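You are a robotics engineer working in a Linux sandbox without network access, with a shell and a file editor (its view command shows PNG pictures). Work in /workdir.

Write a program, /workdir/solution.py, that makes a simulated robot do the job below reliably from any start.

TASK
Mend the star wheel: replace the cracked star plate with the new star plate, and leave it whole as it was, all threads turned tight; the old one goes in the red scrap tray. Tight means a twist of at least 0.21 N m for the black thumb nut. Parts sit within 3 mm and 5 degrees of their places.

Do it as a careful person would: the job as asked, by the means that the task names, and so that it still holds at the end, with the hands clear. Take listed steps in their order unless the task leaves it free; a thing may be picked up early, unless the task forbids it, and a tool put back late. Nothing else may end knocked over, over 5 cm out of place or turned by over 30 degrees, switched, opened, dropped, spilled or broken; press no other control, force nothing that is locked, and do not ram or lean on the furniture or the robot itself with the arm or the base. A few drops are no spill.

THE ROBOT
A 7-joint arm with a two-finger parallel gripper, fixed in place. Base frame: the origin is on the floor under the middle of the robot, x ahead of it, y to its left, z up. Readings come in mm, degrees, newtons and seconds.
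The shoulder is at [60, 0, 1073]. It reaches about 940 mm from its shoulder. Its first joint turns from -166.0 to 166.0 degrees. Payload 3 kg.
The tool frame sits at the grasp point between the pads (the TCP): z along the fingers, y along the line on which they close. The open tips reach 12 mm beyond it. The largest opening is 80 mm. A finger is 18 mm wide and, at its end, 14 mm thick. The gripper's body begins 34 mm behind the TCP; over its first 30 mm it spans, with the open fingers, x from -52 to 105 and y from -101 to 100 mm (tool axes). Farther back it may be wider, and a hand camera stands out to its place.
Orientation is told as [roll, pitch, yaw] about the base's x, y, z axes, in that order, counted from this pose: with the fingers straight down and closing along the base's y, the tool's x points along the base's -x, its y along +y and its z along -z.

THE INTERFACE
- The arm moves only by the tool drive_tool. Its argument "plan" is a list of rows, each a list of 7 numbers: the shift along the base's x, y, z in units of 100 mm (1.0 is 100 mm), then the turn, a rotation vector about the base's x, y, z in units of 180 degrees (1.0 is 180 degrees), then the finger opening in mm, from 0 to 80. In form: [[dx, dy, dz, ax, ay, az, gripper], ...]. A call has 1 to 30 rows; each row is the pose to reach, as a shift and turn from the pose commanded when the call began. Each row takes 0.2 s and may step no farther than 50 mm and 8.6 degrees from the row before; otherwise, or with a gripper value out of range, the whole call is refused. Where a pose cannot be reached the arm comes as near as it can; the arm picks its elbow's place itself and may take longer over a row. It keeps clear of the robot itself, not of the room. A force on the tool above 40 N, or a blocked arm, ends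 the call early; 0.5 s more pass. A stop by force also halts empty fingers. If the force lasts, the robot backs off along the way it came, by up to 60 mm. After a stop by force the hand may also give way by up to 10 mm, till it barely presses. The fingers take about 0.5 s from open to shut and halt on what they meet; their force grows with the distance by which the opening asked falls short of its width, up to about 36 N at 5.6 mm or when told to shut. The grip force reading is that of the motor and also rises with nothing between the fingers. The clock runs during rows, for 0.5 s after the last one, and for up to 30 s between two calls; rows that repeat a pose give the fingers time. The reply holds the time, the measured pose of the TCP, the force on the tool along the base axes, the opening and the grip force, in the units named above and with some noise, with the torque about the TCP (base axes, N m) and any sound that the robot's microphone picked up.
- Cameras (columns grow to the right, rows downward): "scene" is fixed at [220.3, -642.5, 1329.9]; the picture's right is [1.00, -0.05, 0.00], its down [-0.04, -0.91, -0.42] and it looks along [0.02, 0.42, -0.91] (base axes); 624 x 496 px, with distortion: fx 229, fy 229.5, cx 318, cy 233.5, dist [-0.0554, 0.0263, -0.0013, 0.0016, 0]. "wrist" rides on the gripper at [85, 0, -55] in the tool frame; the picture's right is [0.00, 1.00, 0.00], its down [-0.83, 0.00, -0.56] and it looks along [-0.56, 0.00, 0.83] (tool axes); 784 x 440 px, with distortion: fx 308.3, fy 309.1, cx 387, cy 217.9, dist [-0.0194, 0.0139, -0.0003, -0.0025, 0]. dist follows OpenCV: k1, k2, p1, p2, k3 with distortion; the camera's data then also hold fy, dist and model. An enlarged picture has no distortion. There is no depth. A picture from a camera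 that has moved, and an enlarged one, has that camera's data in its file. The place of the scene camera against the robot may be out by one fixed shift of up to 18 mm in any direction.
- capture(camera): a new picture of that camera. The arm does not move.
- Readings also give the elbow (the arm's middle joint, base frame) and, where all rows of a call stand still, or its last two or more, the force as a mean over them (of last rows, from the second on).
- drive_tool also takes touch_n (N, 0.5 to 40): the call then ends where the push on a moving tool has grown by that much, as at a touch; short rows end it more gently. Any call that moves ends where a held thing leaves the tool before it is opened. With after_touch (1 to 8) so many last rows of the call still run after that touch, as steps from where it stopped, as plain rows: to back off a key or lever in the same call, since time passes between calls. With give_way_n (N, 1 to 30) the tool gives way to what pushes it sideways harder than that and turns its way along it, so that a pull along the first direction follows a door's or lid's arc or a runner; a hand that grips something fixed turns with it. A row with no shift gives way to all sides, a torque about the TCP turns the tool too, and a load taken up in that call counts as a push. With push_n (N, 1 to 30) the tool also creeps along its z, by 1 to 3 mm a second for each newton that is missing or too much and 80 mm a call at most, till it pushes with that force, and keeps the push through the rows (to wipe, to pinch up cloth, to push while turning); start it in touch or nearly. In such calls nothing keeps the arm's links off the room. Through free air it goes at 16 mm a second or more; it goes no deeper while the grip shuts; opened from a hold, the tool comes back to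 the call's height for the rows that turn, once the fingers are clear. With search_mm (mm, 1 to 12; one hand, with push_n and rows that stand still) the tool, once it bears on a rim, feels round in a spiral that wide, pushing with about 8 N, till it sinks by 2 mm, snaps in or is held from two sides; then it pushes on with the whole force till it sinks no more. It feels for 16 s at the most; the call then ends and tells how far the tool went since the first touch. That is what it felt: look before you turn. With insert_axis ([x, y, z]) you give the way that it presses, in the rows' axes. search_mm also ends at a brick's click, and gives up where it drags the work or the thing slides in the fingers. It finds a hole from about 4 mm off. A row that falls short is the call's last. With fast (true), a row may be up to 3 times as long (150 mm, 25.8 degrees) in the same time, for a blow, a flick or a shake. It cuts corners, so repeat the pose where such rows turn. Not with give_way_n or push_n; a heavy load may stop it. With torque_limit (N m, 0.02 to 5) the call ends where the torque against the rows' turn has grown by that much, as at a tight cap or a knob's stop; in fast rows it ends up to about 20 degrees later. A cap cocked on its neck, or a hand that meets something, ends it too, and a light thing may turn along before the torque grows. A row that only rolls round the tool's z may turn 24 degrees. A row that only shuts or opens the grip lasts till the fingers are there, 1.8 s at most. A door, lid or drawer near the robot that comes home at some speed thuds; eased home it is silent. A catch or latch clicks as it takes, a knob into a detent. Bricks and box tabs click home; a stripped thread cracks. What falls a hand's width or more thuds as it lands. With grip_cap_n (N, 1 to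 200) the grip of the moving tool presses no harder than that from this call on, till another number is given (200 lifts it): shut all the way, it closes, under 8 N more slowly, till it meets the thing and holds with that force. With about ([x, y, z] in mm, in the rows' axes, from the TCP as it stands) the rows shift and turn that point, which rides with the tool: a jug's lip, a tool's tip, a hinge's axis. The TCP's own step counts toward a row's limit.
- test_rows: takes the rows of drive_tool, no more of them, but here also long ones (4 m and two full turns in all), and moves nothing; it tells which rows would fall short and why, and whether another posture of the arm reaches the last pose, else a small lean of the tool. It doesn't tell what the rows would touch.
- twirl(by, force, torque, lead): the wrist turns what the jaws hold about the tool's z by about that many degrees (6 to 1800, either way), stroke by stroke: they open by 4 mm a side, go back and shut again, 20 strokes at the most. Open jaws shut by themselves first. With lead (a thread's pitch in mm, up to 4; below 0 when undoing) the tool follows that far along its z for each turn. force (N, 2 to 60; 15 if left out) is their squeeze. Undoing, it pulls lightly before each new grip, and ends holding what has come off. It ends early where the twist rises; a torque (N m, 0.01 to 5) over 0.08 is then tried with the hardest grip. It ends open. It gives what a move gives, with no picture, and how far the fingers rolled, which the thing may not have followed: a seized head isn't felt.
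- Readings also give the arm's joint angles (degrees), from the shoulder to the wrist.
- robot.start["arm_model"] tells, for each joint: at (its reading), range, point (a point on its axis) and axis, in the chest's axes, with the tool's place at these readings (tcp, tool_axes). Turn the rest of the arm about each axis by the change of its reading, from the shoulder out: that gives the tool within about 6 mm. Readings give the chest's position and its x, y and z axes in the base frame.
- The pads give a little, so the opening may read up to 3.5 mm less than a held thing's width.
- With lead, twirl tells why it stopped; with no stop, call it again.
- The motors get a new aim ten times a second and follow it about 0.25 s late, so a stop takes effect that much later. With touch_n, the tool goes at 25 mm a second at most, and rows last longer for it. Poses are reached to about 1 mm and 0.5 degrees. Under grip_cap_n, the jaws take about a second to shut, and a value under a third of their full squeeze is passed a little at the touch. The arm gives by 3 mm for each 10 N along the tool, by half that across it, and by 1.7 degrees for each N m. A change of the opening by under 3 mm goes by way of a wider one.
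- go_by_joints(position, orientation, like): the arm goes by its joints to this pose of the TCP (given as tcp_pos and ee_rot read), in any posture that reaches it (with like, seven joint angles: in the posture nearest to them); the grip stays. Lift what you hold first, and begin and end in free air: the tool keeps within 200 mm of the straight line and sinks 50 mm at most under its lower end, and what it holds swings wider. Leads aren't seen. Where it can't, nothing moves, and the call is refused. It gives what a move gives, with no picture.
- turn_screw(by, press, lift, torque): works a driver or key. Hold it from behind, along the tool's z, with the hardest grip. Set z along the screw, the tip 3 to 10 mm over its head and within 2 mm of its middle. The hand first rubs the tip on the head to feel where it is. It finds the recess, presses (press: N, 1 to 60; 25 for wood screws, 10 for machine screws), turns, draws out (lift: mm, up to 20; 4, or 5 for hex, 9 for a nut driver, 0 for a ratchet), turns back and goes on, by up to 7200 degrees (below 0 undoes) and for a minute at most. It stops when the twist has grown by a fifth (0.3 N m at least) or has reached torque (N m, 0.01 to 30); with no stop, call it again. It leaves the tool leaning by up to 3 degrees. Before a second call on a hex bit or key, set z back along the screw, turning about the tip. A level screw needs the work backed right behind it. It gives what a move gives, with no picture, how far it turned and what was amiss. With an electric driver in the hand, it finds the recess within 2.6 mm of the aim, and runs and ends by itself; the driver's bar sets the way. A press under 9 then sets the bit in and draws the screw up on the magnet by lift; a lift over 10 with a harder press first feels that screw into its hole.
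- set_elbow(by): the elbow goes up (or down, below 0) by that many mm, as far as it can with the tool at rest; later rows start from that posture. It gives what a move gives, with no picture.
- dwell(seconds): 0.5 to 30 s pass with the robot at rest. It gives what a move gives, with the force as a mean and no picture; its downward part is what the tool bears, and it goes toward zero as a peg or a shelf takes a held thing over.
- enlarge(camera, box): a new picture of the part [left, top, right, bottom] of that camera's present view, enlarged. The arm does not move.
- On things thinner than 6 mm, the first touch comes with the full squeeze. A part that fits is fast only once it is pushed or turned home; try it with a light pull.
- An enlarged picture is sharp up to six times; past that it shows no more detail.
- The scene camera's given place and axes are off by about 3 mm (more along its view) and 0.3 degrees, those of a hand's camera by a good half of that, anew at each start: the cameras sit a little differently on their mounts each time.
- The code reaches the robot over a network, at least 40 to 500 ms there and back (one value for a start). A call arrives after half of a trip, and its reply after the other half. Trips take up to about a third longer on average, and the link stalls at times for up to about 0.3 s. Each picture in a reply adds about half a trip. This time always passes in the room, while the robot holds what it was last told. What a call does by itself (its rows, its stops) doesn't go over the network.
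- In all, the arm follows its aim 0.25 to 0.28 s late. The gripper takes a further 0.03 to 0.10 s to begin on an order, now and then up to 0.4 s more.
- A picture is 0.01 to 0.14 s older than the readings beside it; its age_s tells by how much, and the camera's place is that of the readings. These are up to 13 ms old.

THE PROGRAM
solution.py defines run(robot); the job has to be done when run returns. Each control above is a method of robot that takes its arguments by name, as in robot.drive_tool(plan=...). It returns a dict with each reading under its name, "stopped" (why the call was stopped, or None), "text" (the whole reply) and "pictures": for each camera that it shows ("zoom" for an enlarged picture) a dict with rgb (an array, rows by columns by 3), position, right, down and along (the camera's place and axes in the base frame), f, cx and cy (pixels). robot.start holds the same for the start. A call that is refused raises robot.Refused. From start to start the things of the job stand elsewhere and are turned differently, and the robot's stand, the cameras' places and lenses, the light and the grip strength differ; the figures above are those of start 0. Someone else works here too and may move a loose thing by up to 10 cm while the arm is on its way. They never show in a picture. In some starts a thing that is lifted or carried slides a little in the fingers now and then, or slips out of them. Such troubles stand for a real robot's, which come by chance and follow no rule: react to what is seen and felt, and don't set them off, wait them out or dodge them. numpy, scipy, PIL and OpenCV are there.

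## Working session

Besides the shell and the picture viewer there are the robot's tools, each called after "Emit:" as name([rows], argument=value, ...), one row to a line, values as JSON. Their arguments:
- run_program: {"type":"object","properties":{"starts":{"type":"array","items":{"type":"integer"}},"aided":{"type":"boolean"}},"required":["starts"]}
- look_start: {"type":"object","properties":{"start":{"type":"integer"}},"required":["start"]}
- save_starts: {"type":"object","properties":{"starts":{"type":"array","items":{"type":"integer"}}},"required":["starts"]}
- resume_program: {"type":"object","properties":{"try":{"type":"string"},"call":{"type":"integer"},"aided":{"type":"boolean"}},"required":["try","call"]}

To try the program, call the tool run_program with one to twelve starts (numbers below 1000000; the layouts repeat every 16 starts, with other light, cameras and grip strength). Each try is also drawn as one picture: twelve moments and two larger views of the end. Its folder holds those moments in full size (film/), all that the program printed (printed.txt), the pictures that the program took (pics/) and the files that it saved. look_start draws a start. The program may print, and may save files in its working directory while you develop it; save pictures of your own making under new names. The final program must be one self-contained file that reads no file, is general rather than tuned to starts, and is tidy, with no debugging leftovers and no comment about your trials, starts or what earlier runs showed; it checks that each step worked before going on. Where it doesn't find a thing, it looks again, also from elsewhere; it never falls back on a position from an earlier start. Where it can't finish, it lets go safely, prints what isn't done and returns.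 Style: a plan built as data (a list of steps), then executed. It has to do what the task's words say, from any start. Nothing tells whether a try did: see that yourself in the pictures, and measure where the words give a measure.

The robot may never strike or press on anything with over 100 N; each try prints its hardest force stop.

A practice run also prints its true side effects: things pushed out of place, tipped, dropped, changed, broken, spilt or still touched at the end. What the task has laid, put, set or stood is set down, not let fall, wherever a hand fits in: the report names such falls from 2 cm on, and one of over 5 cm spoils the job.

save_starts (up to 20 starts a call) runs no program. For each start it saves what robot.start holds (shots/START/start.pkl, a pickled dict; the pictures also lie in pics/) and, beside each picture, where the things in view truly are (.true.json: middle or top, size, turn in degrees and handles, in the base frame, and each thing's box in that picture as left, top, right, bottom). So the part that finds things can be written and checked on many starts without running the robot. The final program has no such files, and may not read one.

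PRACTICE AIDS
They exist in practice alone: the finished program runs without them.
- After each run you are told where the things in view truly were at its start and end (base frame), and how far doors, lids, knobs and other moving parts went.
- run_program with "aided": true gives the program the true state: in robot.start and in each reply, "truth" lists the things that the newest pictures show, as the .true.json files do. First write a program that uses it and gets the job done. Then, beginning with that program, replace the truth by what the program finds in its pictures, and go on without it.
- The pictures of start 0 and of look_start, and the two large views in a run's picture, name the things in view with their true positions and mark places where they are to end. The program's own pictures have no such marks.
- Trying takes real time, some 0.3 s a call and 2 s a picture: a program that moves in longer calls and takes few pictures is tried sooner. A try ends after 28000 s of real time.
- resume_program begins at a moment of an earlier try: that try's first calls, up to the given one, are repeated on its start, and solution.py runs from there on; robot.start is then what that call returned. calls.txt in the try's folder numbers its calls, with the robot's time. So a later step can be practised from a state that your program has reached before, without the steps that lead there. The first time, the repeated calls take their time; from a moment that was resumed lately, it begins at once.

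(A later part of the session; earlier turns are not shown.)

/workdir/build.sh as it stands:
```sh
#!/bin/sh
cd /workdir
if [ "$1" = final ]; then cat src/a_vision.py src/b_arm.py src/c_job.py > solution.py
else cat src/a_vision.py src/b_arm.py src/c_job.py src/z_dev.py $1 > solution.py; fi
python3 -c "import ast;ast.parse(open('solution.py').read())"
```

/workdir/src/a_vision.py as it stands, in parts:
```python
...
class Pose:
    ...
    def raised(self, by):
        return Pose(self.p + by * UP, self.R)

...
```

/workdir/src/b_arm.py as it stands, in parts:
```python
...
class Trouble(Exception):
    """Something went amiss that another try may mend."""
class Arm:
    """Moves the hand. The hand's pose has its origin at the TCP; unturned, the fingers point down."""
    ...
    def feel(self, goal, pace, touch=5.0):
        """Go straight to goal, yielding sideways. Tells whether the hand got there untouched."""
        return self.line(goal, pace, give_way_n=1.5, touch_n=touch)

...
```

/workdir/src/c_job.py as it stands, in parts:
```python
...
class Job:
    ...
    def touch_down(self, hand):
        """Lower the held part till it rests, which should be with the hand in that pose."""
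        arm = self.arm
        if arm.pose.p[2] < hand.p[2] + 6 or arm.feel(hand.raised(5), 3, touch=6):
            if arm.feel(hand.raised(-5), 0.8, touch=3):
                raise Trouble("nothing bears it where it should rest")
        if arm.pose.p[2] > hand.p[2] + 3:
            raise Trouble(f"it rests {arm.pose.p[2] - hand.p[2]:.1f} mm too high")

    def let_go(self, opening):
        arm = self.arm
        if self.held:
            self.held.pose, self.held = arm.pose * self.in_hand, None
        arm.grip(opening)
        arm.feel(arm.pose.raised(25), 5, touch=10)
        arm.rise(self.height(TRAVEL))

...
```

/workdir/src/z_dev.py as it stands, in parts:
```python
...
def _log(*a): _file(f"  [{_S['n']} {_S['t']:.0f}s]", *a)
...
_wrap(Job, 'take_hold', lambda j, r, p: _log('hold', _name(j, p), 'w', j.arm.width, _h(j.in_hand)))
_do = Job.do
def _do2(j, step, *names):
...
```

```bash
cd /workdir; ls runs/015_start1; grep -v "confirm.*OK\|twirl" runs/015_start1/log.txt | cut -c1-200 | sed -n 20,200p
```

```text
calls.txt
film
film.png
log.txt
pics
printed.txt
solution.py
  [45 220s] regard [-0.6 -0.7  1. ] r[0.1 4.9 0. ] share 0.57/0.68 was [-0.  -0.   1.5] r[0. 0. 0.] w 27.2
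  [48 229s] regard [-0.8 -0.7  1.5] r[ 0.3 -0.6 -0. ] share 0.65/0.73 was [-0.6 -0.7  1. ] r[0.1 4.9 0. ] w 27.2
  [51 234s] regard [-1.  -0.7  1.6] r[ 0.5 -0.6 -0. ] share 0.68/0.70 was [-0.8 -0.7  1.5] r[ 0.3 -0.6 -0. ] w 27.2
  [57 244s] drive_tool at [-148.    -6.6  -81.4] r[-0.4  0.7  0. ] F [0.2, -0.3, 0.4] T [0.0, 0.0, 0.0] w 27.2  stopped in row 10: TOUCH 
  [57 244s] down: dz 0.2 part at [-149.    -7.3  -79.8] r[ 0.1  0.1 -0. ]
  [60 250s] done; cpu 5.0 new[17, 270, -68] white[0, 0, 0] nut[-152, -7, -45]tilt1 nut[-18, 33, 16] nut[-18, -32, 16] cracked[0, 0, -50] tray[-7, -269, -68]
== lay_aside nut 2
  [62 251s] berth nut 2 [-125.  -84.  -96.]
  [75 420s] hold nut 2 w 27.3 [-0.  -0.   1.5] r[0. 0. 0.]
  [78 423s] regard [ 0.9 -0.6  0.9] r[ 0.1 -1.1 -0. ] share 0.66/0.66 was [-0.  -0.   1.5] r[0. 0. 0.] w 27.0
  [81 431s] regard [ 0.5 -0.7  1.3] r[-0.  -0.3 -0. ] share 0.79/0.79 was [ 0.9 -0.6  0.9] r[ 0.1 -1.1 -0. ] w 27.0
  [84 434s] regard [ 0.3 -0.7  1.4] r[ 0.1 -0.2 -0. ] share 0.75/0.75 was [ 0.5 -0.7  1.3] r[-0.  -0.3 -0. ] w 27.0
  [90 443s] drive_tool at [-125.   -83.8  -81. ] r[-0.1  0.2 30.1] F [-0.3, 0.6, 0.1] T [-0.01, -0.02, -0.01] w 27.0  stopped in row 10: TOUCH 
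  [90 443s] down: dz 0.4 part at [-124.4  -84.2  -79.6] r[ 0.1  0.  30.1]
  [93 449s] done; cpu 1.8 new[17, 270, -68] white[0, 0, 0] nut[-150, -7, -80] nut[-125, -84, -46]tilt1 nut[-18, -32, 16] cracked[0, 0, -50] tray[-7, -269, -68]
== lay_aside nut 3
  [95 450s] berth nut 3 [-193.  -95.  -96.]
  [105 616s] hold nut 3 w 26.9 [-0.  -0.   1.5] r[0. 0. 0.]
  [108 618s] regard [-1.5 -0.6  2.3] r[0.  2.1 0. ] share 0.63/0.65 was [-0.  -0.   1.5] r[0. 0. 0.] w 27.2
  [111 627s] regard [-0.1 -0.7  1. ] r[ 0.2 -0.5 -0. ] share 0.66/0.75 was [-1.5 -0.6  2.3] r[0.  2.1 0. ] w 27.2
  [114 632s] regard [-0.2 -0.7  1. ] r[ 0.3 -0.4 -0. ] share 0.73/0.73 was [-0.1 -0.7  1. ] r[ 0.2 -0.5 -0. ] w 27.2
  [117 638s] drive_tool at [-192.9  -94.   -81. ] r[-0.1  0.2 -0.4] F [-0.3, -0.4, -0.1] T [0.0, -0.01, -0.01] w 27.2  stopped in row 9: TOUCH 
  [117 638s] down: dz -0.0 part at [-193.1  -94.7  -80. ] r[ 0.2 -0.2 -0.4]
  [120 643s] done; cpu 3.2 new[17, 270, -68] white[0, 0, 0] nut[-150, -7, -80] nut[-125, -83, -80] nut[-193, -95, -44]tilt1 cracked[0, 0, -50] tray[-7, -269, -68]
== lay_aside white plate
  [122 645s] berth white plate [-149.  151.  -96.]
  [130 656s] hold white plate w 48.5 [ -0.  -37.3  -4.7] r[-0.1  0.  -0.1]
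  [133 660s] regard [  0.2 -38.5  -5.6] r[-0.3 -0.1  0.1] share 0.87/0.87 was [ -0.  -37.3  -4.7] r[-0.1  0.  -0.1] w 48.5
  [135 662s] regard [  0.3 -38.4  -5.6] r[-0.4 -0.   0.1] share 0.86/0.86 was [  0.2 -38.5  -5.6] r[-0.3 -0.1  0.1] w 48.2
  [138 666s] regard [  0.3 -38.4  -5.5] r[-0.4 -0.1  0.2] share 0.86/0.86 was [  0.3 -38.4  -5.6] r[-0.4 -0.   0.1] w 48.2
  [143 674s] drive_tool at [-148.3  189.7  -79.2] r[0.3 0.1 0. ] F [-0.3, -0.8, 0.2] T [0.1, 0.02, -0.03] w 48.2  stopped in row 8: TOUCH 
  [143 674s] down: dz 1.0 part at [-148.   151.4  -85. ] r[-0.1  0.   0.2]
  [146 679s] done; cpu 0.6 new[17, 270, -68] white[-150, 153, -52] nut[-150, -7, -80] nut[-125, -83, -80] nut[-193, -94, -80] cracked[0, 0, -50] leaflet[282, 181, 170]
== lay_aside spacer 1
  [148 681s] berth spacer 1 [-212.   21.  -96.]
  [157 694s] hold spacer 1 w 17.5 [-0.  -0.   7.3] r[0. 0. 0.]
  [160 699s] regard [-0.5 -0.5  7.8] r[ 0.1 -1.3  0. ] share 0.80/0.80 was [-0.  -0.   7.3] r[0. 0. 0.] w 17.5
  [162 702s] regard [-0.7 -0.5  7.9] r[ 0.2 -1.5 -0. ] share 0.78/0.78 was [-0.5 -0.5  7.8] r[ 0.1 -1.3  0. ] w 17.5
  [165 705s] regard [-0.9 -0.5  8. ] r[ 0.2 -1.5  0. ] share 0.76/0.76 was [-0.7 -0.5  7.9] r[ 0.2 -1.5 -0. ] w 17.5
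  [169 712s] drive_tool at [-210.7   22.   -63.1] r[-0.2  1.6  0. ] F [0.3, 0.1, 0.3] T [0.02, 0.02, 0.0] w 17.5  stopped in row 8: TOUCH 
  [169 712s] down: dz 0.9 part at [-211.4   21.5  -55.1] r[-0.   0.1  0. ]
  [172 718s] done; cpu 0.4 new[17, 270, -68] spacer[-209, 23, -22]tilt2 white[-148, 152, -86] nut[-150, -7, -80] nut[-125, -83, -80] nut[-193, -94, -80] cracked[0, 0, -50] tray[-7, -269, -68]
== lay_aside spacer 2
  [174 719s] berth spacer 2 [-165. -157.  -96.]
  [183 732s] hold spacer 2 w 17.4 [-0.   0.   6.4] r[0. 0. 0.]
  [186 737s] regard [-0.5 -0.6  7. ] r[-0.3 -1.4  0. ] share 0.80/0.80 was [-0.   0.   6.4] r[0. 0. 0.] w 17.4
  [188 740s] regard [-0.6 -0.6  7. ] r[-0.2 -1.4 -0. ] share 0.81/0.81 was [-0.5 -0.6  7. ] r[-0.3 -1.4  0. ] w 17.4
  [191 743s] regard [-0.6 -0.5  7.1] r[-0.3 -1.5 -0. ] share 0.78/0.78 was [-0.6 -0.6  7. ] r[-0.2 -1.4 -0. ] w 17.4
  [197 752s] drive_tool at [-165.2 -156.   -62.3] r[ 0.2  1.4 -0.3] F [-0.2, -0.5, 0.7] T [0.02, -0.01, 0.0] w 17.4  stopped in row 8: TOUCH 
  [197 752s] down: dz 0.7 part at [-165.7 -156.6  -55.3] r[-0.1 -0.1 -0.3]
  [200 757s] done; cpu 0.5 new[17, 270, -68] spacer[-163, -157, -22]tilt2 white[-148, 152, -86] nut[-150, -7, -80] nut[-125, -83, -80] nut[-193, -94, -80] cracked[0, 0, -50] tray[-7, -269, -68]
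== lay_aside spacer 3
  [202 759s] berth spacer 3 [-168. -228.  -96.]
  [213 773s] hold spacer 3 w 17.5 [ 0.3 -0.   6.4] r[0. 0. 0.]
  [216 779s] regard [-0.6 -0.5  7.1] r[ 0.2 -1.4  0. ] share 0.80/0.80 was [ 0.3 -0.   6.4] r[0. 0. 0.] w 17.5
  [218 781s] regard [-0.6 -0.6  7.1] r[ 0.4 -1.6 -0. ] share 0.81/0.81 was [-0.6 -0.5  7.1] r[ 0.2 -1.4  0. ] w 17.5
  [221 784s] regard [-0.7 -0.6  7.1] r[ 0.4 -1.4 -0. ] share 0.80/0.80 was [-0.6 -0.6  7.1] r[ 0.4 -1.6 -0. ] w 17.5
  [224 791s] drive_tool at [-167.8 -227.8  -62.4] r[-0.3  1.6  0. ] F [0.5, 0.0, -0.7] T [-0.02, -0.04, 0.0] w 17.5  stopped in row 10: TOUCH 
  [224 791s] down: dz 0.7 part at [-168.3 -228.4  -55.3] r[0.1 0.2 0. ]
  [227 796s] done; cpu 0.5 new[17, 270, -68] spacer[-166, -157, -56] spacer[-169, -224, -23]tilt2 white[-148, 152, -86] nut[-150, -7, -80] nut[-125, -83, -80] nut[-193, -94, -80] cracked[0, 0, -50] tr
== scrap cracked plate
  [238 811s] hold cracked plate w 34.0 [67.2 -0.9 -3. ] r[-0.1 -0.2 -0.2]
  [242 818s] regard [67.6 -0.1 -3.1] r[-0.1 -0.2  0.2] share 0.85/0.85 was [67.2 -0.9 -3. ] r[-0.1 -0.2 -0.2] w 34.0
  [246 822s] regard [67.3 -0.1 -3. ] r[ 0.1 -0.   0.9] share 0.83/0.83 was [67.6 -0.1 -3.1] r[-0.1 -0.2  0.2] w 34.0
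  [249 826s] regard [67.5 -0.1 -3. ] r[-0.2 -0.3  0.2] share 0.85/0.85 was [67.3 -0.1 -3. ] r[ 0.1 -0.   0.9] w 34.0
  [255 835s] drive_tool at [ -76.1 -268.4  -77.8] r[ 0.3  0.4 -0.3] F [-0.6, -0.4, 0.1] T [0.01, 0.11, 0.01] w 34.0  stopped in row 9: TOUCH 
  [255 835s] down: dz 0.8 part at [  -8.6 -268.9  -81.3] r[ 0.2  0.1 -0.1]
  [258 840s] done; cpu 0.6 new[17, 270, -68] spacer[-166, -157, -56] spacer[-169, -228, -56] white[-148, 152, -86] nut[-150, -7, -80] nut[-125, -83, -80] nut[-193, -94, -80] cracked[-7, -267, -46] tra
== mount new plate
  [268 856s] hold new plate w 34.1 [66.1 -0.9 -3.3] r[ 0.   0.2 -0.1]
  [271 860s] regard [67.4 -0.4 -3. ] r[-0.1  0.2 -0.4] share 0.79/0.79 was [66.1 -0.9 -3.3] r[ 0.   0.2 -0.1] w 34.1
  [273 862s] regard [68.  -0.3 -3.6] r[0.2 0.9 0.4] share 0.88/0.88 was [67.4 -0.4 -3. ] r[-0.1  0.2 -0.4] w 34.1
  [278 868s] regard [68.  -0.3 -3.8] r[0.2 1.  0.5] share 0.87/0.87 was [68.  -0.3 -3.6] r[0.2 0.9 0.4] w 34.1
  [285 882s] drive_tool at [-67.2   1.2 -45.6] r[-0.2 -0.8 -0.7] F [-1.0, -0.2, -0.6] T [-0.01, 0.05, -0.01] w 34.1  stopped in row 6: TOUCH 
  [285 882s] down: dz 1.7 part at [  0.8   0.  -48.5] r[ 0.   0.2 -0.2]
  [288 887s] done; cpu 0.4 new[0, 0, 27]tilt1 spacer[-166, -157, -56] white[-148, 152, -86] nut[-150, -7, -80] nut[-125, -83, -80] nut[-193, -94, -80] cracked[-9, -269, -82] tray[-7, -269, -68] leafle
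== mount spacer 1
  [299 901s] hold spacer 1 w 17.8 [-0.  -0.   7.1] r[0. 0. 0.]
  [302 905s] regard [-0.4 -0.5  7.6] r[-0.1 -1.5  0. ] share 0.80/0.80 was [-0.  -0.   7.1] r[0. 0. 0.] w 17.8
  [304 908s] regard [-0.3 -0.5  7.5] r[-0.1 -1.5 -0. ] share 0.82/0.82 was [-0.4 -0.5  7.6] r[-0.1 -1.5  0. ] w 17.8
  [306 910s] regard [-0.3 -0.5  7.5] r[-0.1 -1.5 -0. ] share 0.81/0.81 was [-0.3 -0.5  7.5] r[-0.1 -1.5 -0. ] w 17.8
  [310 920s] drive_tool at [ 37.2   0.1 -16.9] r[0.1 1.3 0. ] F [0.5, -0.4, 0.1] T [0.02, 0.0, 0.01] w 17.8  stopped in row 10: TOUCH 
  [310 920s] down: dz 0.6 part at [37.  -0.5 -9.4] r[ 0.  -0.2  0. ]
  [313 925s] done; cpu 0.4 new[0, 1, -50] spacer[37, 0, 57]tilt1 white[-148, 152, -86] nut[-150, -7, -80] nut[-125, -83, -80] nut[-193, -94, -80] cracked[-9, -269, -82] leaflet[282, 181, 170] tray[-7,
== mount spacer 2
  [321 936s] hold spacer 2 w 17.8 [ 0.7 -0.   7. ] r[0. 0. 0.]
  [324 940s] regard [ 0.2 -0.5  7.5] r[-0.2 -1.6  0. ] share 0.79/0.79 was [ 0.7 -0.   7. ] r[0. 0. 0.] w 17.8
  [326 943s] regard [ 0.2 -0.5  7.5] r[-0.1 -1.6 -0. ] share 0.75/0.75 was [ 0.2 -0.5  7.5] r[-0.2 -1.6  0. ] w 17.8
  [330 947s] regard [ 0.1 -0.6  7.6] r[-0.1 -1.6 -0. ] share 0.80/0.80 was [ 0.2 -0.5  7.5] r[-0.1 -1.6 -0. ] w 17.8
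  [336 959s] drive_tool at [-18.9  32.6 -16.9] r[-0.2  1.6  0. ] F [0.2, -0.6, 0.5] T [0.03, 0.02, -0.02] w 17.8  stopped in row 9: TOUCH 
  [336 959s] down: dz 0.7 part at [-18.6  32.   -9.3] r[-0.3  0.   0. ]
  [339 964s] done; cpu 0.4 new[0, 1, -50] spacer[37, 0, -10] spacer[-18, 33, 56]tilt2 white[-148, 152, -86] nut[-150, -7, -80] nut[-125, -83, -80] nut[-193, -94, -80] cracked[-9, -269, -82] tray[-7, -
== mount spacer 3
  [347 976s] hold spacer 3 w 18.0 [0.3 0.  6.8] r[0. 0. 0.]
  [350 979s] regard [-0.4 -0.5  7.4] r[ 0.2 -1.6  0. ] share 0.81/0.81 was [0.3 0.  6.8] r[0. 0. 0.] w 18.0
  [352 982s] regard [-0.4 -0.6  7.4] r[ 0.3 -1.6 -0. ] share 0.78/0.78 was [-0.4 -0.5  7.4] r[ 0.2 -1.6  0. ] w 18.0
  [357 987s] regard [-0.5 -0.6  7.5] r[ 0.4 -1.6 -0. ] share 0.81/0.81 was [-0.4 -0.6  7.4] r[ 0.3 -1.6 -0. ] w 18.0
  [361 998s] drive_tool at [-18.2 -31.7 -16.7] r[-0.1  1.4  0. ] F [0.2, 0.1, -0.3] T [0.01, -0.02, 0.02] w 18.0  stopped in row 10: TOUCH 
  [361 998s] down: dz 0.7 part at [-18.6 -32.3  -9.3] r[ 0.3 -0.2  0. ]
  [364 1003s] done; cpu 0.5 new[0, 1, -50] spacer[37, 0, -10] spacer[-18, 33, -10] spacer[-17, -31, 57]tilt2 white[-148, 152, -86] nut[-150, -7, -80] nut[-125, -83, -80] nut[-193, -94, -80] cracked[-9
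== mount white plate
  [373 1016s] hold white plate w 48.5 [  0.3 -37.   -4.2] r[ 0.   0.2 -0.2]
  [376 1020s] regard [  0.6 -38.4  -3.5] r[0.  0.1 0.5] share 0.84/0.84 was [  0.3 -37.   -4.2] r[ 0.   0.2 -0.2] w 48.5
  [378 1022s] regard [  0.5 -38.5  -3.5] r[0.1 0.1 0.6] share 0.84/0.84 was [  0.6 -38.4  -3.5] r[0.  0.1 0.5] w 48.5
  [382 1027s] regard [  0.6 -38.5  -3.5] r[0.1 0.1 0.6] share 0.86/0.86 was [  0.5 -38.5  -3.5] r[0.1 0.1 0.6] w 48.5
  [386 1035s] drive_tool at [-0.2 38.6  3.9] r[-0.  -0.1 -0.8] F [0.6, -0.4, -0.2] T [0.04, -0.04, 0.04] w 48.5  stopped in row 9: TOUCH 
  [386 1035s] down: dz 0.4 part at [-0.2  0.1  0.3] r[ 0.1  0.  -0.2]
  [389 1040s] done; cpu 0.5 new[0, 1, -50] spacer[-18, 33, -10] white[0, 1, 27] nut[-150, -7, -80] nut[-125, -83, -80] nut[-193, -94, -80] cracked[-9, -269, -82] leaflet[282, 181, 170] tray[-7, -269, 
== mount nut 1
  [400 1054s] hold nut 1 w 27.0 [ 0.2 -0.   1.8] r[0. 0. 0.]
  [403 1058s] regard [ 0.5 -0.6  1.9] r[ 0.1 -0.7 -0. ] share 0.61/0.70 was [ 0.2 -0.   1.8] r[0. 0. 0.] w 27.0
  [405 1061s] regard [ 0.7 -0.6  1.8] r[ 0.2 -0.8 -0. ] share 0.64/0.69 was [ 0.5 -0.6  1.9] r[ 0.1 -0.7 -0. ] w 27.0
  [407 1066s] regard [ 0.6 -0.7  1.9] r[ 0.3 -0.6 -0. ] share 0.69/0.73 was [ 0.7 -0.6  1.8] r[ 0.2 -0.8 -0. ] w 27.0
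  [409 1071s] drive_tool at [36.3 -0.1 21. ] r[-0.4  0.4 -0.4] F [0.7, -0.8, 1.2] T [0.03, -0.02, -0.03] w 27.0  stopped in row 9: TOUCH 
  [409 1071s] down: dz -0.1 part at [36.9 -0.8 22.9] r[-0.1 -0.2 -0.4]
  [415 1223s] done; cpu 4.9 new[0, 1, -50] spacer[37, 0, -10] white[0, 1, 0] nut[37, 0, 33]tilt1 nut[-125, -83, -80] nut[-193, -94, -80] cracked[-9, -269, -82] tray[-7, -269, -68] leaflet[282, 181, 17
== mount nut 2
  [423 1236s] hold nut 2 w 27.0 [ 0.2 -0.   1. ] r[0. 0. 0.]
  [426 1240s] regard [-0.1 -0.6  1.2] r[ 0.  -0.6  0. ] share 0.77/0.77 was [ 0.2 -0.   1. ] r[0. 0. 0.] w 27.0
  [428 1242s] regard [ 0.2 -0.7  0.9] r[ 0.1 -1.3 -0. ] share 0.60/0.71 was [-0.1 -0.6  1.2] r[ 0.  -0.6  0. ] w 27.0
  [430 1246s] regard [ 0.1 -0.7  0.9] r[ 0.1 -1.1 -0. ] share 0.65/0.74 was [ 0.2 -0.7  0.9] r[ 0.1 -1.3 -0. ] w 27.0
  [435 1254s] drive_tool at [-18.7  32.4  21.9] r[-0.1  1.4  0. ] F [0.2, -0.5, 0.6] T [-0.03, 0.03, 0.01] w 26.8  stopped in row 9: TOUCH 
  [435 1254s] down: dz -0.2 part at [-18.5  31.7  22.8] r[0.  0.3 0. ]
  [441 1469s] done; cpu 3.7 new[0, 1, -50] spacer[37, 0, -10] white[0, 0, 0] nut[36, 0, 16] nut[-18, 33, 34]tilt1 nut[-193, -94, -80] cracked[-9, -269, -82] tray[-7, -269, -68] leaflet[282, 181, 170]
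== mount nut 3
  [453 1488s] hold nut 3 w 27.3 [-0.   0.   2.2] r[0. 0. 0.]
  [456 1492s] regard [ 0.  -0.7  2.6] r[ 0.1 -0.9  0. ] share 0.70/0.70 was [-0.   0.   2.2] r[0. 0. 0.] w 27.3
  [458 1494s] regard [ 0.2 -0.7  2.5] r[ 0.1 -1.1 -0. ] share 0.61/0.73 was [ 0.  -0.7  2.6] r[ 0.1 -0.9  0. ] w 27.3
  [463 1502s] regard [ 0.2 -0.7  2.5] r[ 0.2 -1.1 -0. ] share 0.65/0.69 was [ 0.2 -0.7  2.5] r[ 0.1 -1.1 -0. ] w 27.3
  [465 1506s] drive_tool at [-18.5 -31.4  21.3] r[-0.4  1.1  0. ] F [-0.4, 0.5, -0.4] T [-0.03, 0.01, 0.0] w 27.3  stopped in row 7: TOUCH 
  [465 1506s] down: dz 0.8 part at [-18.3 -32.1  23.8] r[-0.2  0.   0. ]
  [471 1690s] done; cpu 3.3 new[0, 1, -50] spacer[37, 0, -10] spacer[-19, -31, -10] white[0, 0, 0] nut[36, 0, 16] nut[-18, 33, 16] nut[-20, -32, 33]tilt1 cracked[-9, -269, -82] tray[-7, -269, -68] lea
== tighten nut 1
PRINT nut 1 is tight: 0.39 N m
  [486 1711s] done; cpu 0.2 new[0, 1, -50] spacer[37, 0, -10] white[0, 0, 0] nut[36, 0, 16] nut[-18, 33, 16] nut[-18, -32, 16] cracked[-9, -269, -82] leaflet[282, 181, 170] tray[-7, -269, -68]
== tighten nut 2
PRINT nut 2 is tight: 0.43 N m
  [503 1730s] done; cpu 0.1 new[0, 1, -50] spacer[37, 0, -10] white[0, 0, 0] nut[36, 0, 16] nut[-18, 33, 16] nut[-18, -32, 16] cracked[-9, -269, -82] leaflet[282, 181, 170] tray[-7, -269, -68]
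== tighten nut 3
PRINT nut 3 is tight: 0.40 N m
  [518 1749s] done; cpu 0.1 new[0, 1, -50] spacer[37, 0, -10] white[0, 0, 0] nut[36, 0, 16] nut[-18, 33, 16] nut[-18, -32, 16] cracked[-9, -269, -82] tray[-7, -269, -68] leaflet[282, 181, 170]
== stand_clear
  [520 1750s] done; cpu 0.0 new[0, 1, -50] spacer[37, 0, -10] white[0, 0, 0] nut[36, 0, 16] nut[-18, 33, 16] nut[-18, -32, 16] cracked[-9, -269, -82] tray[-7, -269, -68]
PRINT The wheel is mended.
```

View /workdir/runs/015_start14/film.png

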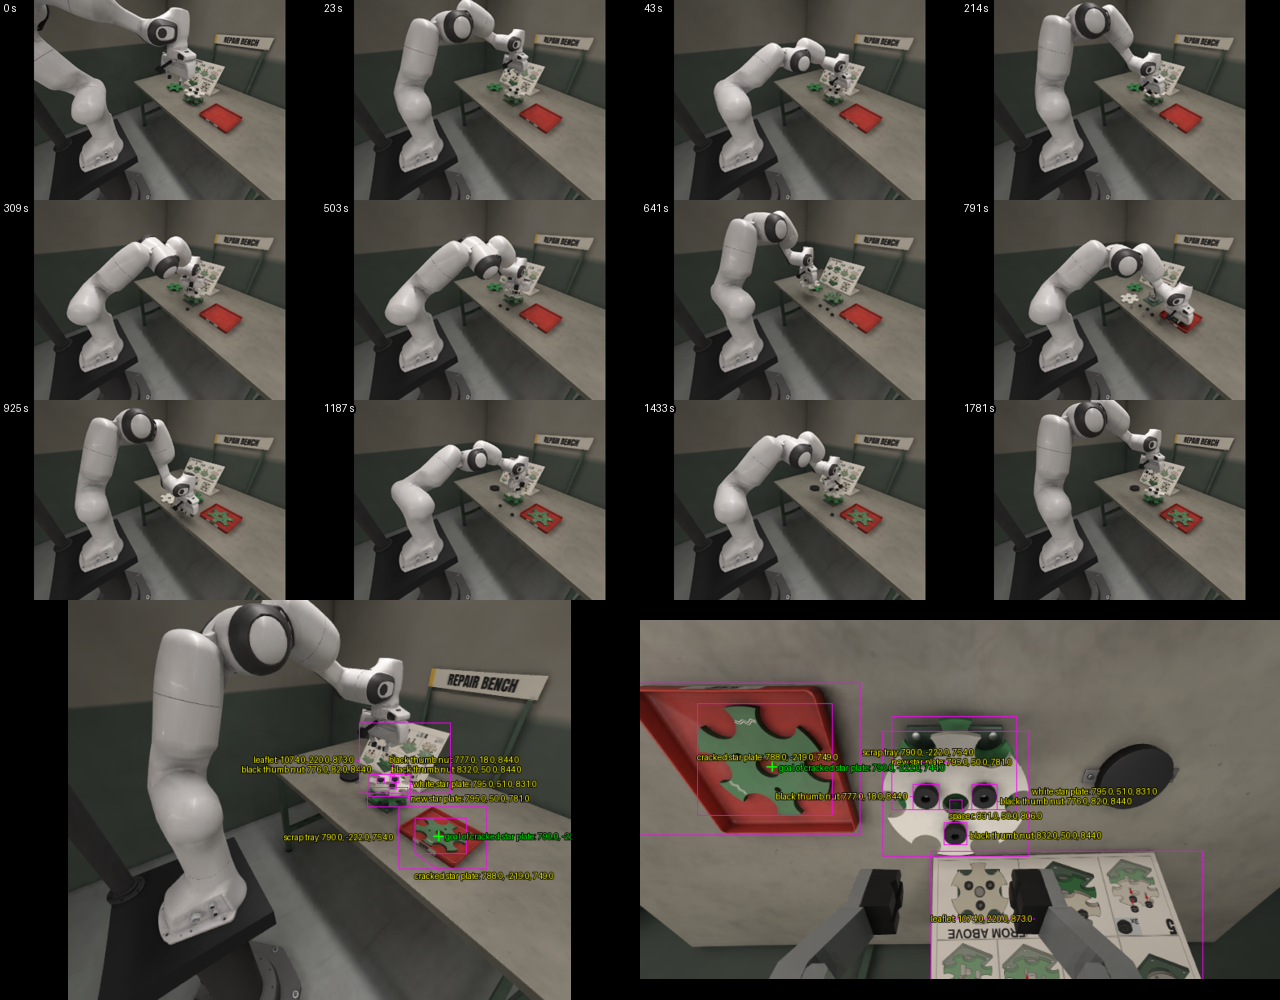

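```bash
cd /workdir; cat > tmp/sec.sh <<'E'
#!/bin/sh
# sec.sh run "step"
awk -v s="== $2" '/^== /{p=(index($0,s)==1)} p' runs/$1/log.txt | cut -c1-${3:-190}
E
chmod +x tmp/sec.sh; tmp/sec.sh 015_start14 "mount spacer 2" 160; tmp/sec.sh 015_start14 "scrap" 160; tmp/sec.sh 015_start0 scrap 160;  tmp/sec.sh 015_start1 "mount nut" 160 | grep twirl
```

```text
== mount spacer 2
  [309 877s] confirm spacer 2 OK 0.88 [-168.9 -199.3  -56. ] r[0.  0.  0.2] off [-1.   0.9  0. ]
  [312 880s] confirm spacer 2 OK 0.86 [-168.7 -200.1  -56. ] r[0. 0. 0.] off [ 0.2 -0.8  0. ]
  [315 885s] hold spacer 2 w 17.6 [-0.   0.   7.1] r[0. 0. 0.]
  [318 888s] regard [-0.2 -0.7  7.5] r[ 0.1 -1.6  0. ] share 0.79/0.79 was [-0.   0.   7.1] r[0. 0. 0.] w 17.6
  [320 891s] regard [-0.1 -0.7  7.5] r[ 0.1 -1.5 -0. ] share 0.76/0.76 was [-0.2 -0.7  7.5] r[ 0.1 -1.6  0. ] w 17.6
  [324 894s] regard [-0.2 -0.8  7.6] r[ 0.2 -1.5 -0. ] share 0.80/0.80 was [-0.1 -0.7  7.5] r[ 0.1 -1.5 -0. ] w 17.6
  [328 903s] drive_tool at [-18.6  32.7 -13.9] r[-0.2  1.7  0.1] F [-0.6, -1.0, 0.3] T [0.01, -0.01, 0.01] w 17.6  stopped in row 4: TOUCH 
PRINT mount spacer 2: it rests 3.7 mm too high
  [332 911s] berth spacer 2 [-220. -104.  -96.]
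  [334 913s] regard [-0.2 -0.8  7.5] r[ 0.2 -1.5 -0. ] share 0.79/0.79 was [-0.2 -0.8  7.6] r[ 0.2 -1.5 -0. ] w 17.6
  [337 916s] regard [-0.2 -0.8  7.5] r[ 0.3 -1.5 -0. ] share 0.79/0.79 was [-0.2 -0.8  7.5] r[ 0.2 -1.5 -0. ] w 17.6
  [342 922s] drive_tool at [-220.  -103.2  -63.2] r[ 0.   1.4 -0.1] F [0.2, -1.9, 0.6] T [0.0, 0.01, 0.01] w 17.6  stopped in row 7: TOUCH 
  [342 922s] down: dz 0.3 part at [-220.  -104.   -55.7] r[ 0.3 -0.1 -0.1]
  [347 928s] confirm spacer 2 OK 0.89 [-220.8 -103.4  -56. ] r[ 0.   0.  -0.1] off [-0.8  0.7  0. ]
  [350 931s] confirm spacer 2 OK 0.88 [-220.2 -104.   -56. ] r[0. 0. 0.] off [ 0.6 -0.6  0. ]
  [356 938s] hold spacer 2 w 17.5 [-0.6  0.   6.9] r[0. 0. 0.]
  [359 942s] regard [-0.7 -0.7  7.3] r[-0.  -1.8  0. ] share 0.79/0.79 was [-0.6  0.   6.9] r[0. 0. 0.] w 17.5
  [361 945s] regard [-0.7 -0.7  7.3] r[ 0.1 -1.8 -0. ] share 0.80/0.80 was [-0.7 -0.7  7.3] r[-0.  -1.8  0. ] w 17.5
  [366 949s] regard [-0.8 -0.7  7.4] r[ 0.1 -1.8 -0. ] share 0.80/0.80 was [-0.7 -0.7  7.3] r[ 0.1 -1.8 -0. ] w 17.5
  [373 961s] drive_tool at [-17.8  32.4 -16.9] r[ 0.2  1.5 -0. ] F [-0.8, -0.8, 0.0] T [0.01, 0.01, 0.02] w 17.5  stopped in row 8: TOUCH 
  [373 961s] down: dz 0.5 part at [-18.4  31.6  -9.5] r[ 0.3 -0.3 -0. ]
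  [376 966s] done; cpu 1.4 new[0, 0, -48] spacer[36, 0, -8] spacer[-18, 32, 58]tilt1 white[-152, 149, -84] nut[-136, -64, -78] nut[-152, 5, -78] nut[-156, -132,
== scrap cracked plate
  [225 761s] confirm cracked plate OK 0.92 [ -0.1  -0.1 -49.8] r[0.5 0.3 0.3] off [-0.1 -0.1  0.2]
  [228 764s] confirm cracked plate OK 0.82 [  0.1  -0.3 -50. ] r[0.4 0.1 0.2] off [ 0.2 -0.3 -0.2]
  [234 772s] hold cracked plate w 34.0 [66.9 -0.2 -1.8] r[-0.1 -0.2 -0. ]
  [238 778s] regard [67.9 -0.7 -2.1] r[-0.  -0.   0.3] share 0.87/0.87 was [66.9 -0.2 -1.8] r[-0.1 -0.2 -0. ] w 34.0
  [240 781s] confirm tray OK 0.74 [  -6.7 -268.6  -68. ] r[ 0.   0.  -0.2] off [ 1.8 -0.1  0. ]
  [242 782s] regard [67.9 -0.7 -2.1] r[-0.  -0.   0.3] share 0.86/0.86 was [67.9 -0.7 -2.1] r[-0.  -0.   0.3] w 34.0
  [245 785s] regard [67.9 -0.6 -2.1] r[-0.  -0.1  0.3] share 0.88/0.88 was [67.9 -0.7 -2.1] r[-0.  -0.   0.3] w 34.0
  [251 793s] drive_tool at [ -75.1 -267.4  -78.3] r[ 0.   0.1 -0.2] F [1.1, -0.2, 0.7] T [0.04, 0.08, 0.03] w 34.0  stopped in row 8: TOUCH 
  [251 793s] down: dz 1.5 part at [  -7.2 -268.3  -80.5] r[-0.   0.   0.1]
  [254 798s] done; cpu 0.6 new[14, 270, -66] spacer[-169, -200, -54] white[-152, 149, -84] nut[-136, -64, -78] nut[-152, 5, -78] nut[-156, -132, -78] cracked[-6
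== scrap cracked plate
  [228 743s] confirm cracked plate OK 0.90 [ -0.3  -0.1 -50.1] r[0.2 0.2 0. ] off [-0.3  0.1 -0.1]
  [231 746s] confirm cracked plate OK 0.80 [ -0.   -0.2 -49.5] r[ 0.1 -0.2  0.1] off [ 0.1 -0.3  0.6]
  [237 754s] hold cracked plate w 34.0 [66.8  0.5 -2.7] r[-0.3  0.   0.2]
  [241 760s] regard [67.3 -0.  -2.2] r[-0.4  0.1 -0.2] share 0.83/0.83 was [66.8  0.5 -2.7] r[-0.3  0.   0.2] w 34.0
  [243 762s] confirm tray OK 0.92 [   2.2 -269.8  -68. ] r[ 0.  0. 90.] off [ 0.  -0.6  0. ]
  [245 764s] regard [67.5 -0.1 -2.2] r[-0.5  0.  -0.4] share 0.86/0.86 was [67.3 -0.  -2.2] r[-0.4  0.1 -0.2] w 34.0
  [248 766s] regard [67.3 -0.1 -2.2] r[-0.4  0.  -0.3] share 0.87/0.87 was [67.5 -0.1 -2.2] r[-0.5  0.  -0.4] w 34.0
  [252 772s] drive_tool at [ -65.5 -270.2  -78.9] r[0.4 0.  0.3] F [0.3, 0.1, 0.2] T [0.05, 0.12, 0.01] w 34.0  stopped in row 9: TOUCH 
  [252 772s] down: dz 0.9 part at [   1.8 -269.9  -81.1] r[-0.  0. -0.]
  [255 777s] done; cpu 0.6 new[15, 270, -67] spacer[-159, -147, -55] spacer[-164, -215, -55] white[-149, 150, -85] nut[-149, -9, -79] nut[-123, -85, -79] nut[-1
  [410 1134s] twirl at [37.2  0.1 17.4] r[  -0.9    0.6 -101.2] F [0.1, 0.3, -0.3] T [0.01, 0.02, 0.01] w 42.2 1000.0  
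  [411 1195s] twirl at [36.2  0.1 14.1] r[   0.     0.3 -102.3] F [-0.6, 1.0, 0.7] T [0.02, 0.0, 0.03] w 41.8 900.0  
  [412 1218s] twirl at [36.9  0.5 14. ] r[ 0.2  0.  93.4] F [-0.2, 0.2, -0.4] T [0.02, -0.02, 0.01] w 41.8 37.0 the twist at the wrist rose to the torque asked 
  [436 1317s] twirl at [-18.2  31.7  18.7] r[  -1.3    0.4 -100.7] F [-0.4, -1.5, 0.2] T [-0.03, 0.0, 0.0] w 43.0 1000.0  
  [437 1378s] twirl at [-18.4  32.4  14.3] r[  -0.5    0.9 -100.9] F [-0.8, -0.3, -0.4] T [-0.02, 0.02, 0.01] w 41.8 900.0  
  [438 1465s] twirl at [-17.5  32.6  14.5] r[  -0.1   -0.  -158.8] F [-0.5, 0.0, 0.4] T [0.02, 0.0, -0.01] w 42.1 653.0 the twist at the wrist rose to the torqu
  [466 1570s] twirl at [-18.8 -32.4  16.6] r[  -1.4    0.8 -110.2] F [0.8, -0.6, -0.7] T [0.0, 0.0, 0.01] w 42.4 1010.0  
  [467 1631s] twirl at [-18.8 -31.8  13.8] r[  -1.4    0.2 -110.7] F [0.2, -0.7, 0.2] T [-0.03, 0.01, -0.01] w 42.8 900.0  
  [468 1686s] twirl at [-18.9 -30.4  14.1] r[ -0.4  -0.3 -83.5] F [0.6, -0.4, 0.5] T [0.0, 0.02, 0.0] w 41.3 500.0 the twist at the wrist rose to the torque ask
```

```bash
cd /workdir; grep -o "^== .*\|tray\[[-0-9, ]*\]" runs/015_start14/log.txt | paste -sd' ' | sed 's/== /\n/g' | cut -c1-60 | sed -n 2,14p; python3 - <<'E'
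s=open('src/c_job.py').read()
old=s[s.index("        if arm.pose.p[2] < hand.p[2] + 6 or"):s.index("    def let_go")]
new='''        for _ in range(3):
            if arm.pose.p[2] > hand.p[2] + 6 and not arm.feel(hand.raised(5), 3, touch=6):
                continue
            if arm.feel(hand.raised(-5), 0.8, touch=3):
                raise Trouble("nothing bears it where it should rest")
            if arm.pose.p[2] < hand.p[2] + 2:
                return
        if arm.pose.p[2] > hand.p[2] + 3:
            raise Trouble(f"it rests {arm.pose.p[2] - hand.p[2]:.1f} mm too high")

'''
s=s.replace(old,new)
open('src/c_job.py','w').write(s)
s=open('src/z_dev.py').read()
s=s.replace("_do = Job.do","""_line = Arm.line
def _line2(a, goal, pace, **k):
    r = _line(a, goal, pace, **k)
    if pace == 1 and not k: _log('twist', round(a.pose.yaw, 1), a.torque[2])
    return r
Arm.line = _line2
_do = Job.do""")
open('src/z_dev.py','w').write(s)
E
./build.sh
```

```text
survey tray[-5, -270, -66] 
locate tray tray[-5, -270, -66] 
locate new plate 
lay_aside nut 1 tray[-5, -270, -66] 
lay_aside nut 2 tray[-5, -270, -66] 
lay_aside nut 3 tray[-5, -270, -66] 
lay_aside white plate 
lay_aside spacer 1 tray[-5, -270, -66] 
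lay_aside spacer 2 tray[-5, -270, -66] 
lay_aside spacer 3 tray[-5, -270, -66] 
scrap cracked plate tray[-5, -270, -66] 
mount new plate tray[-5, -272, -66] 
mount spacer 1 tray[-5, -272, -66] 
```

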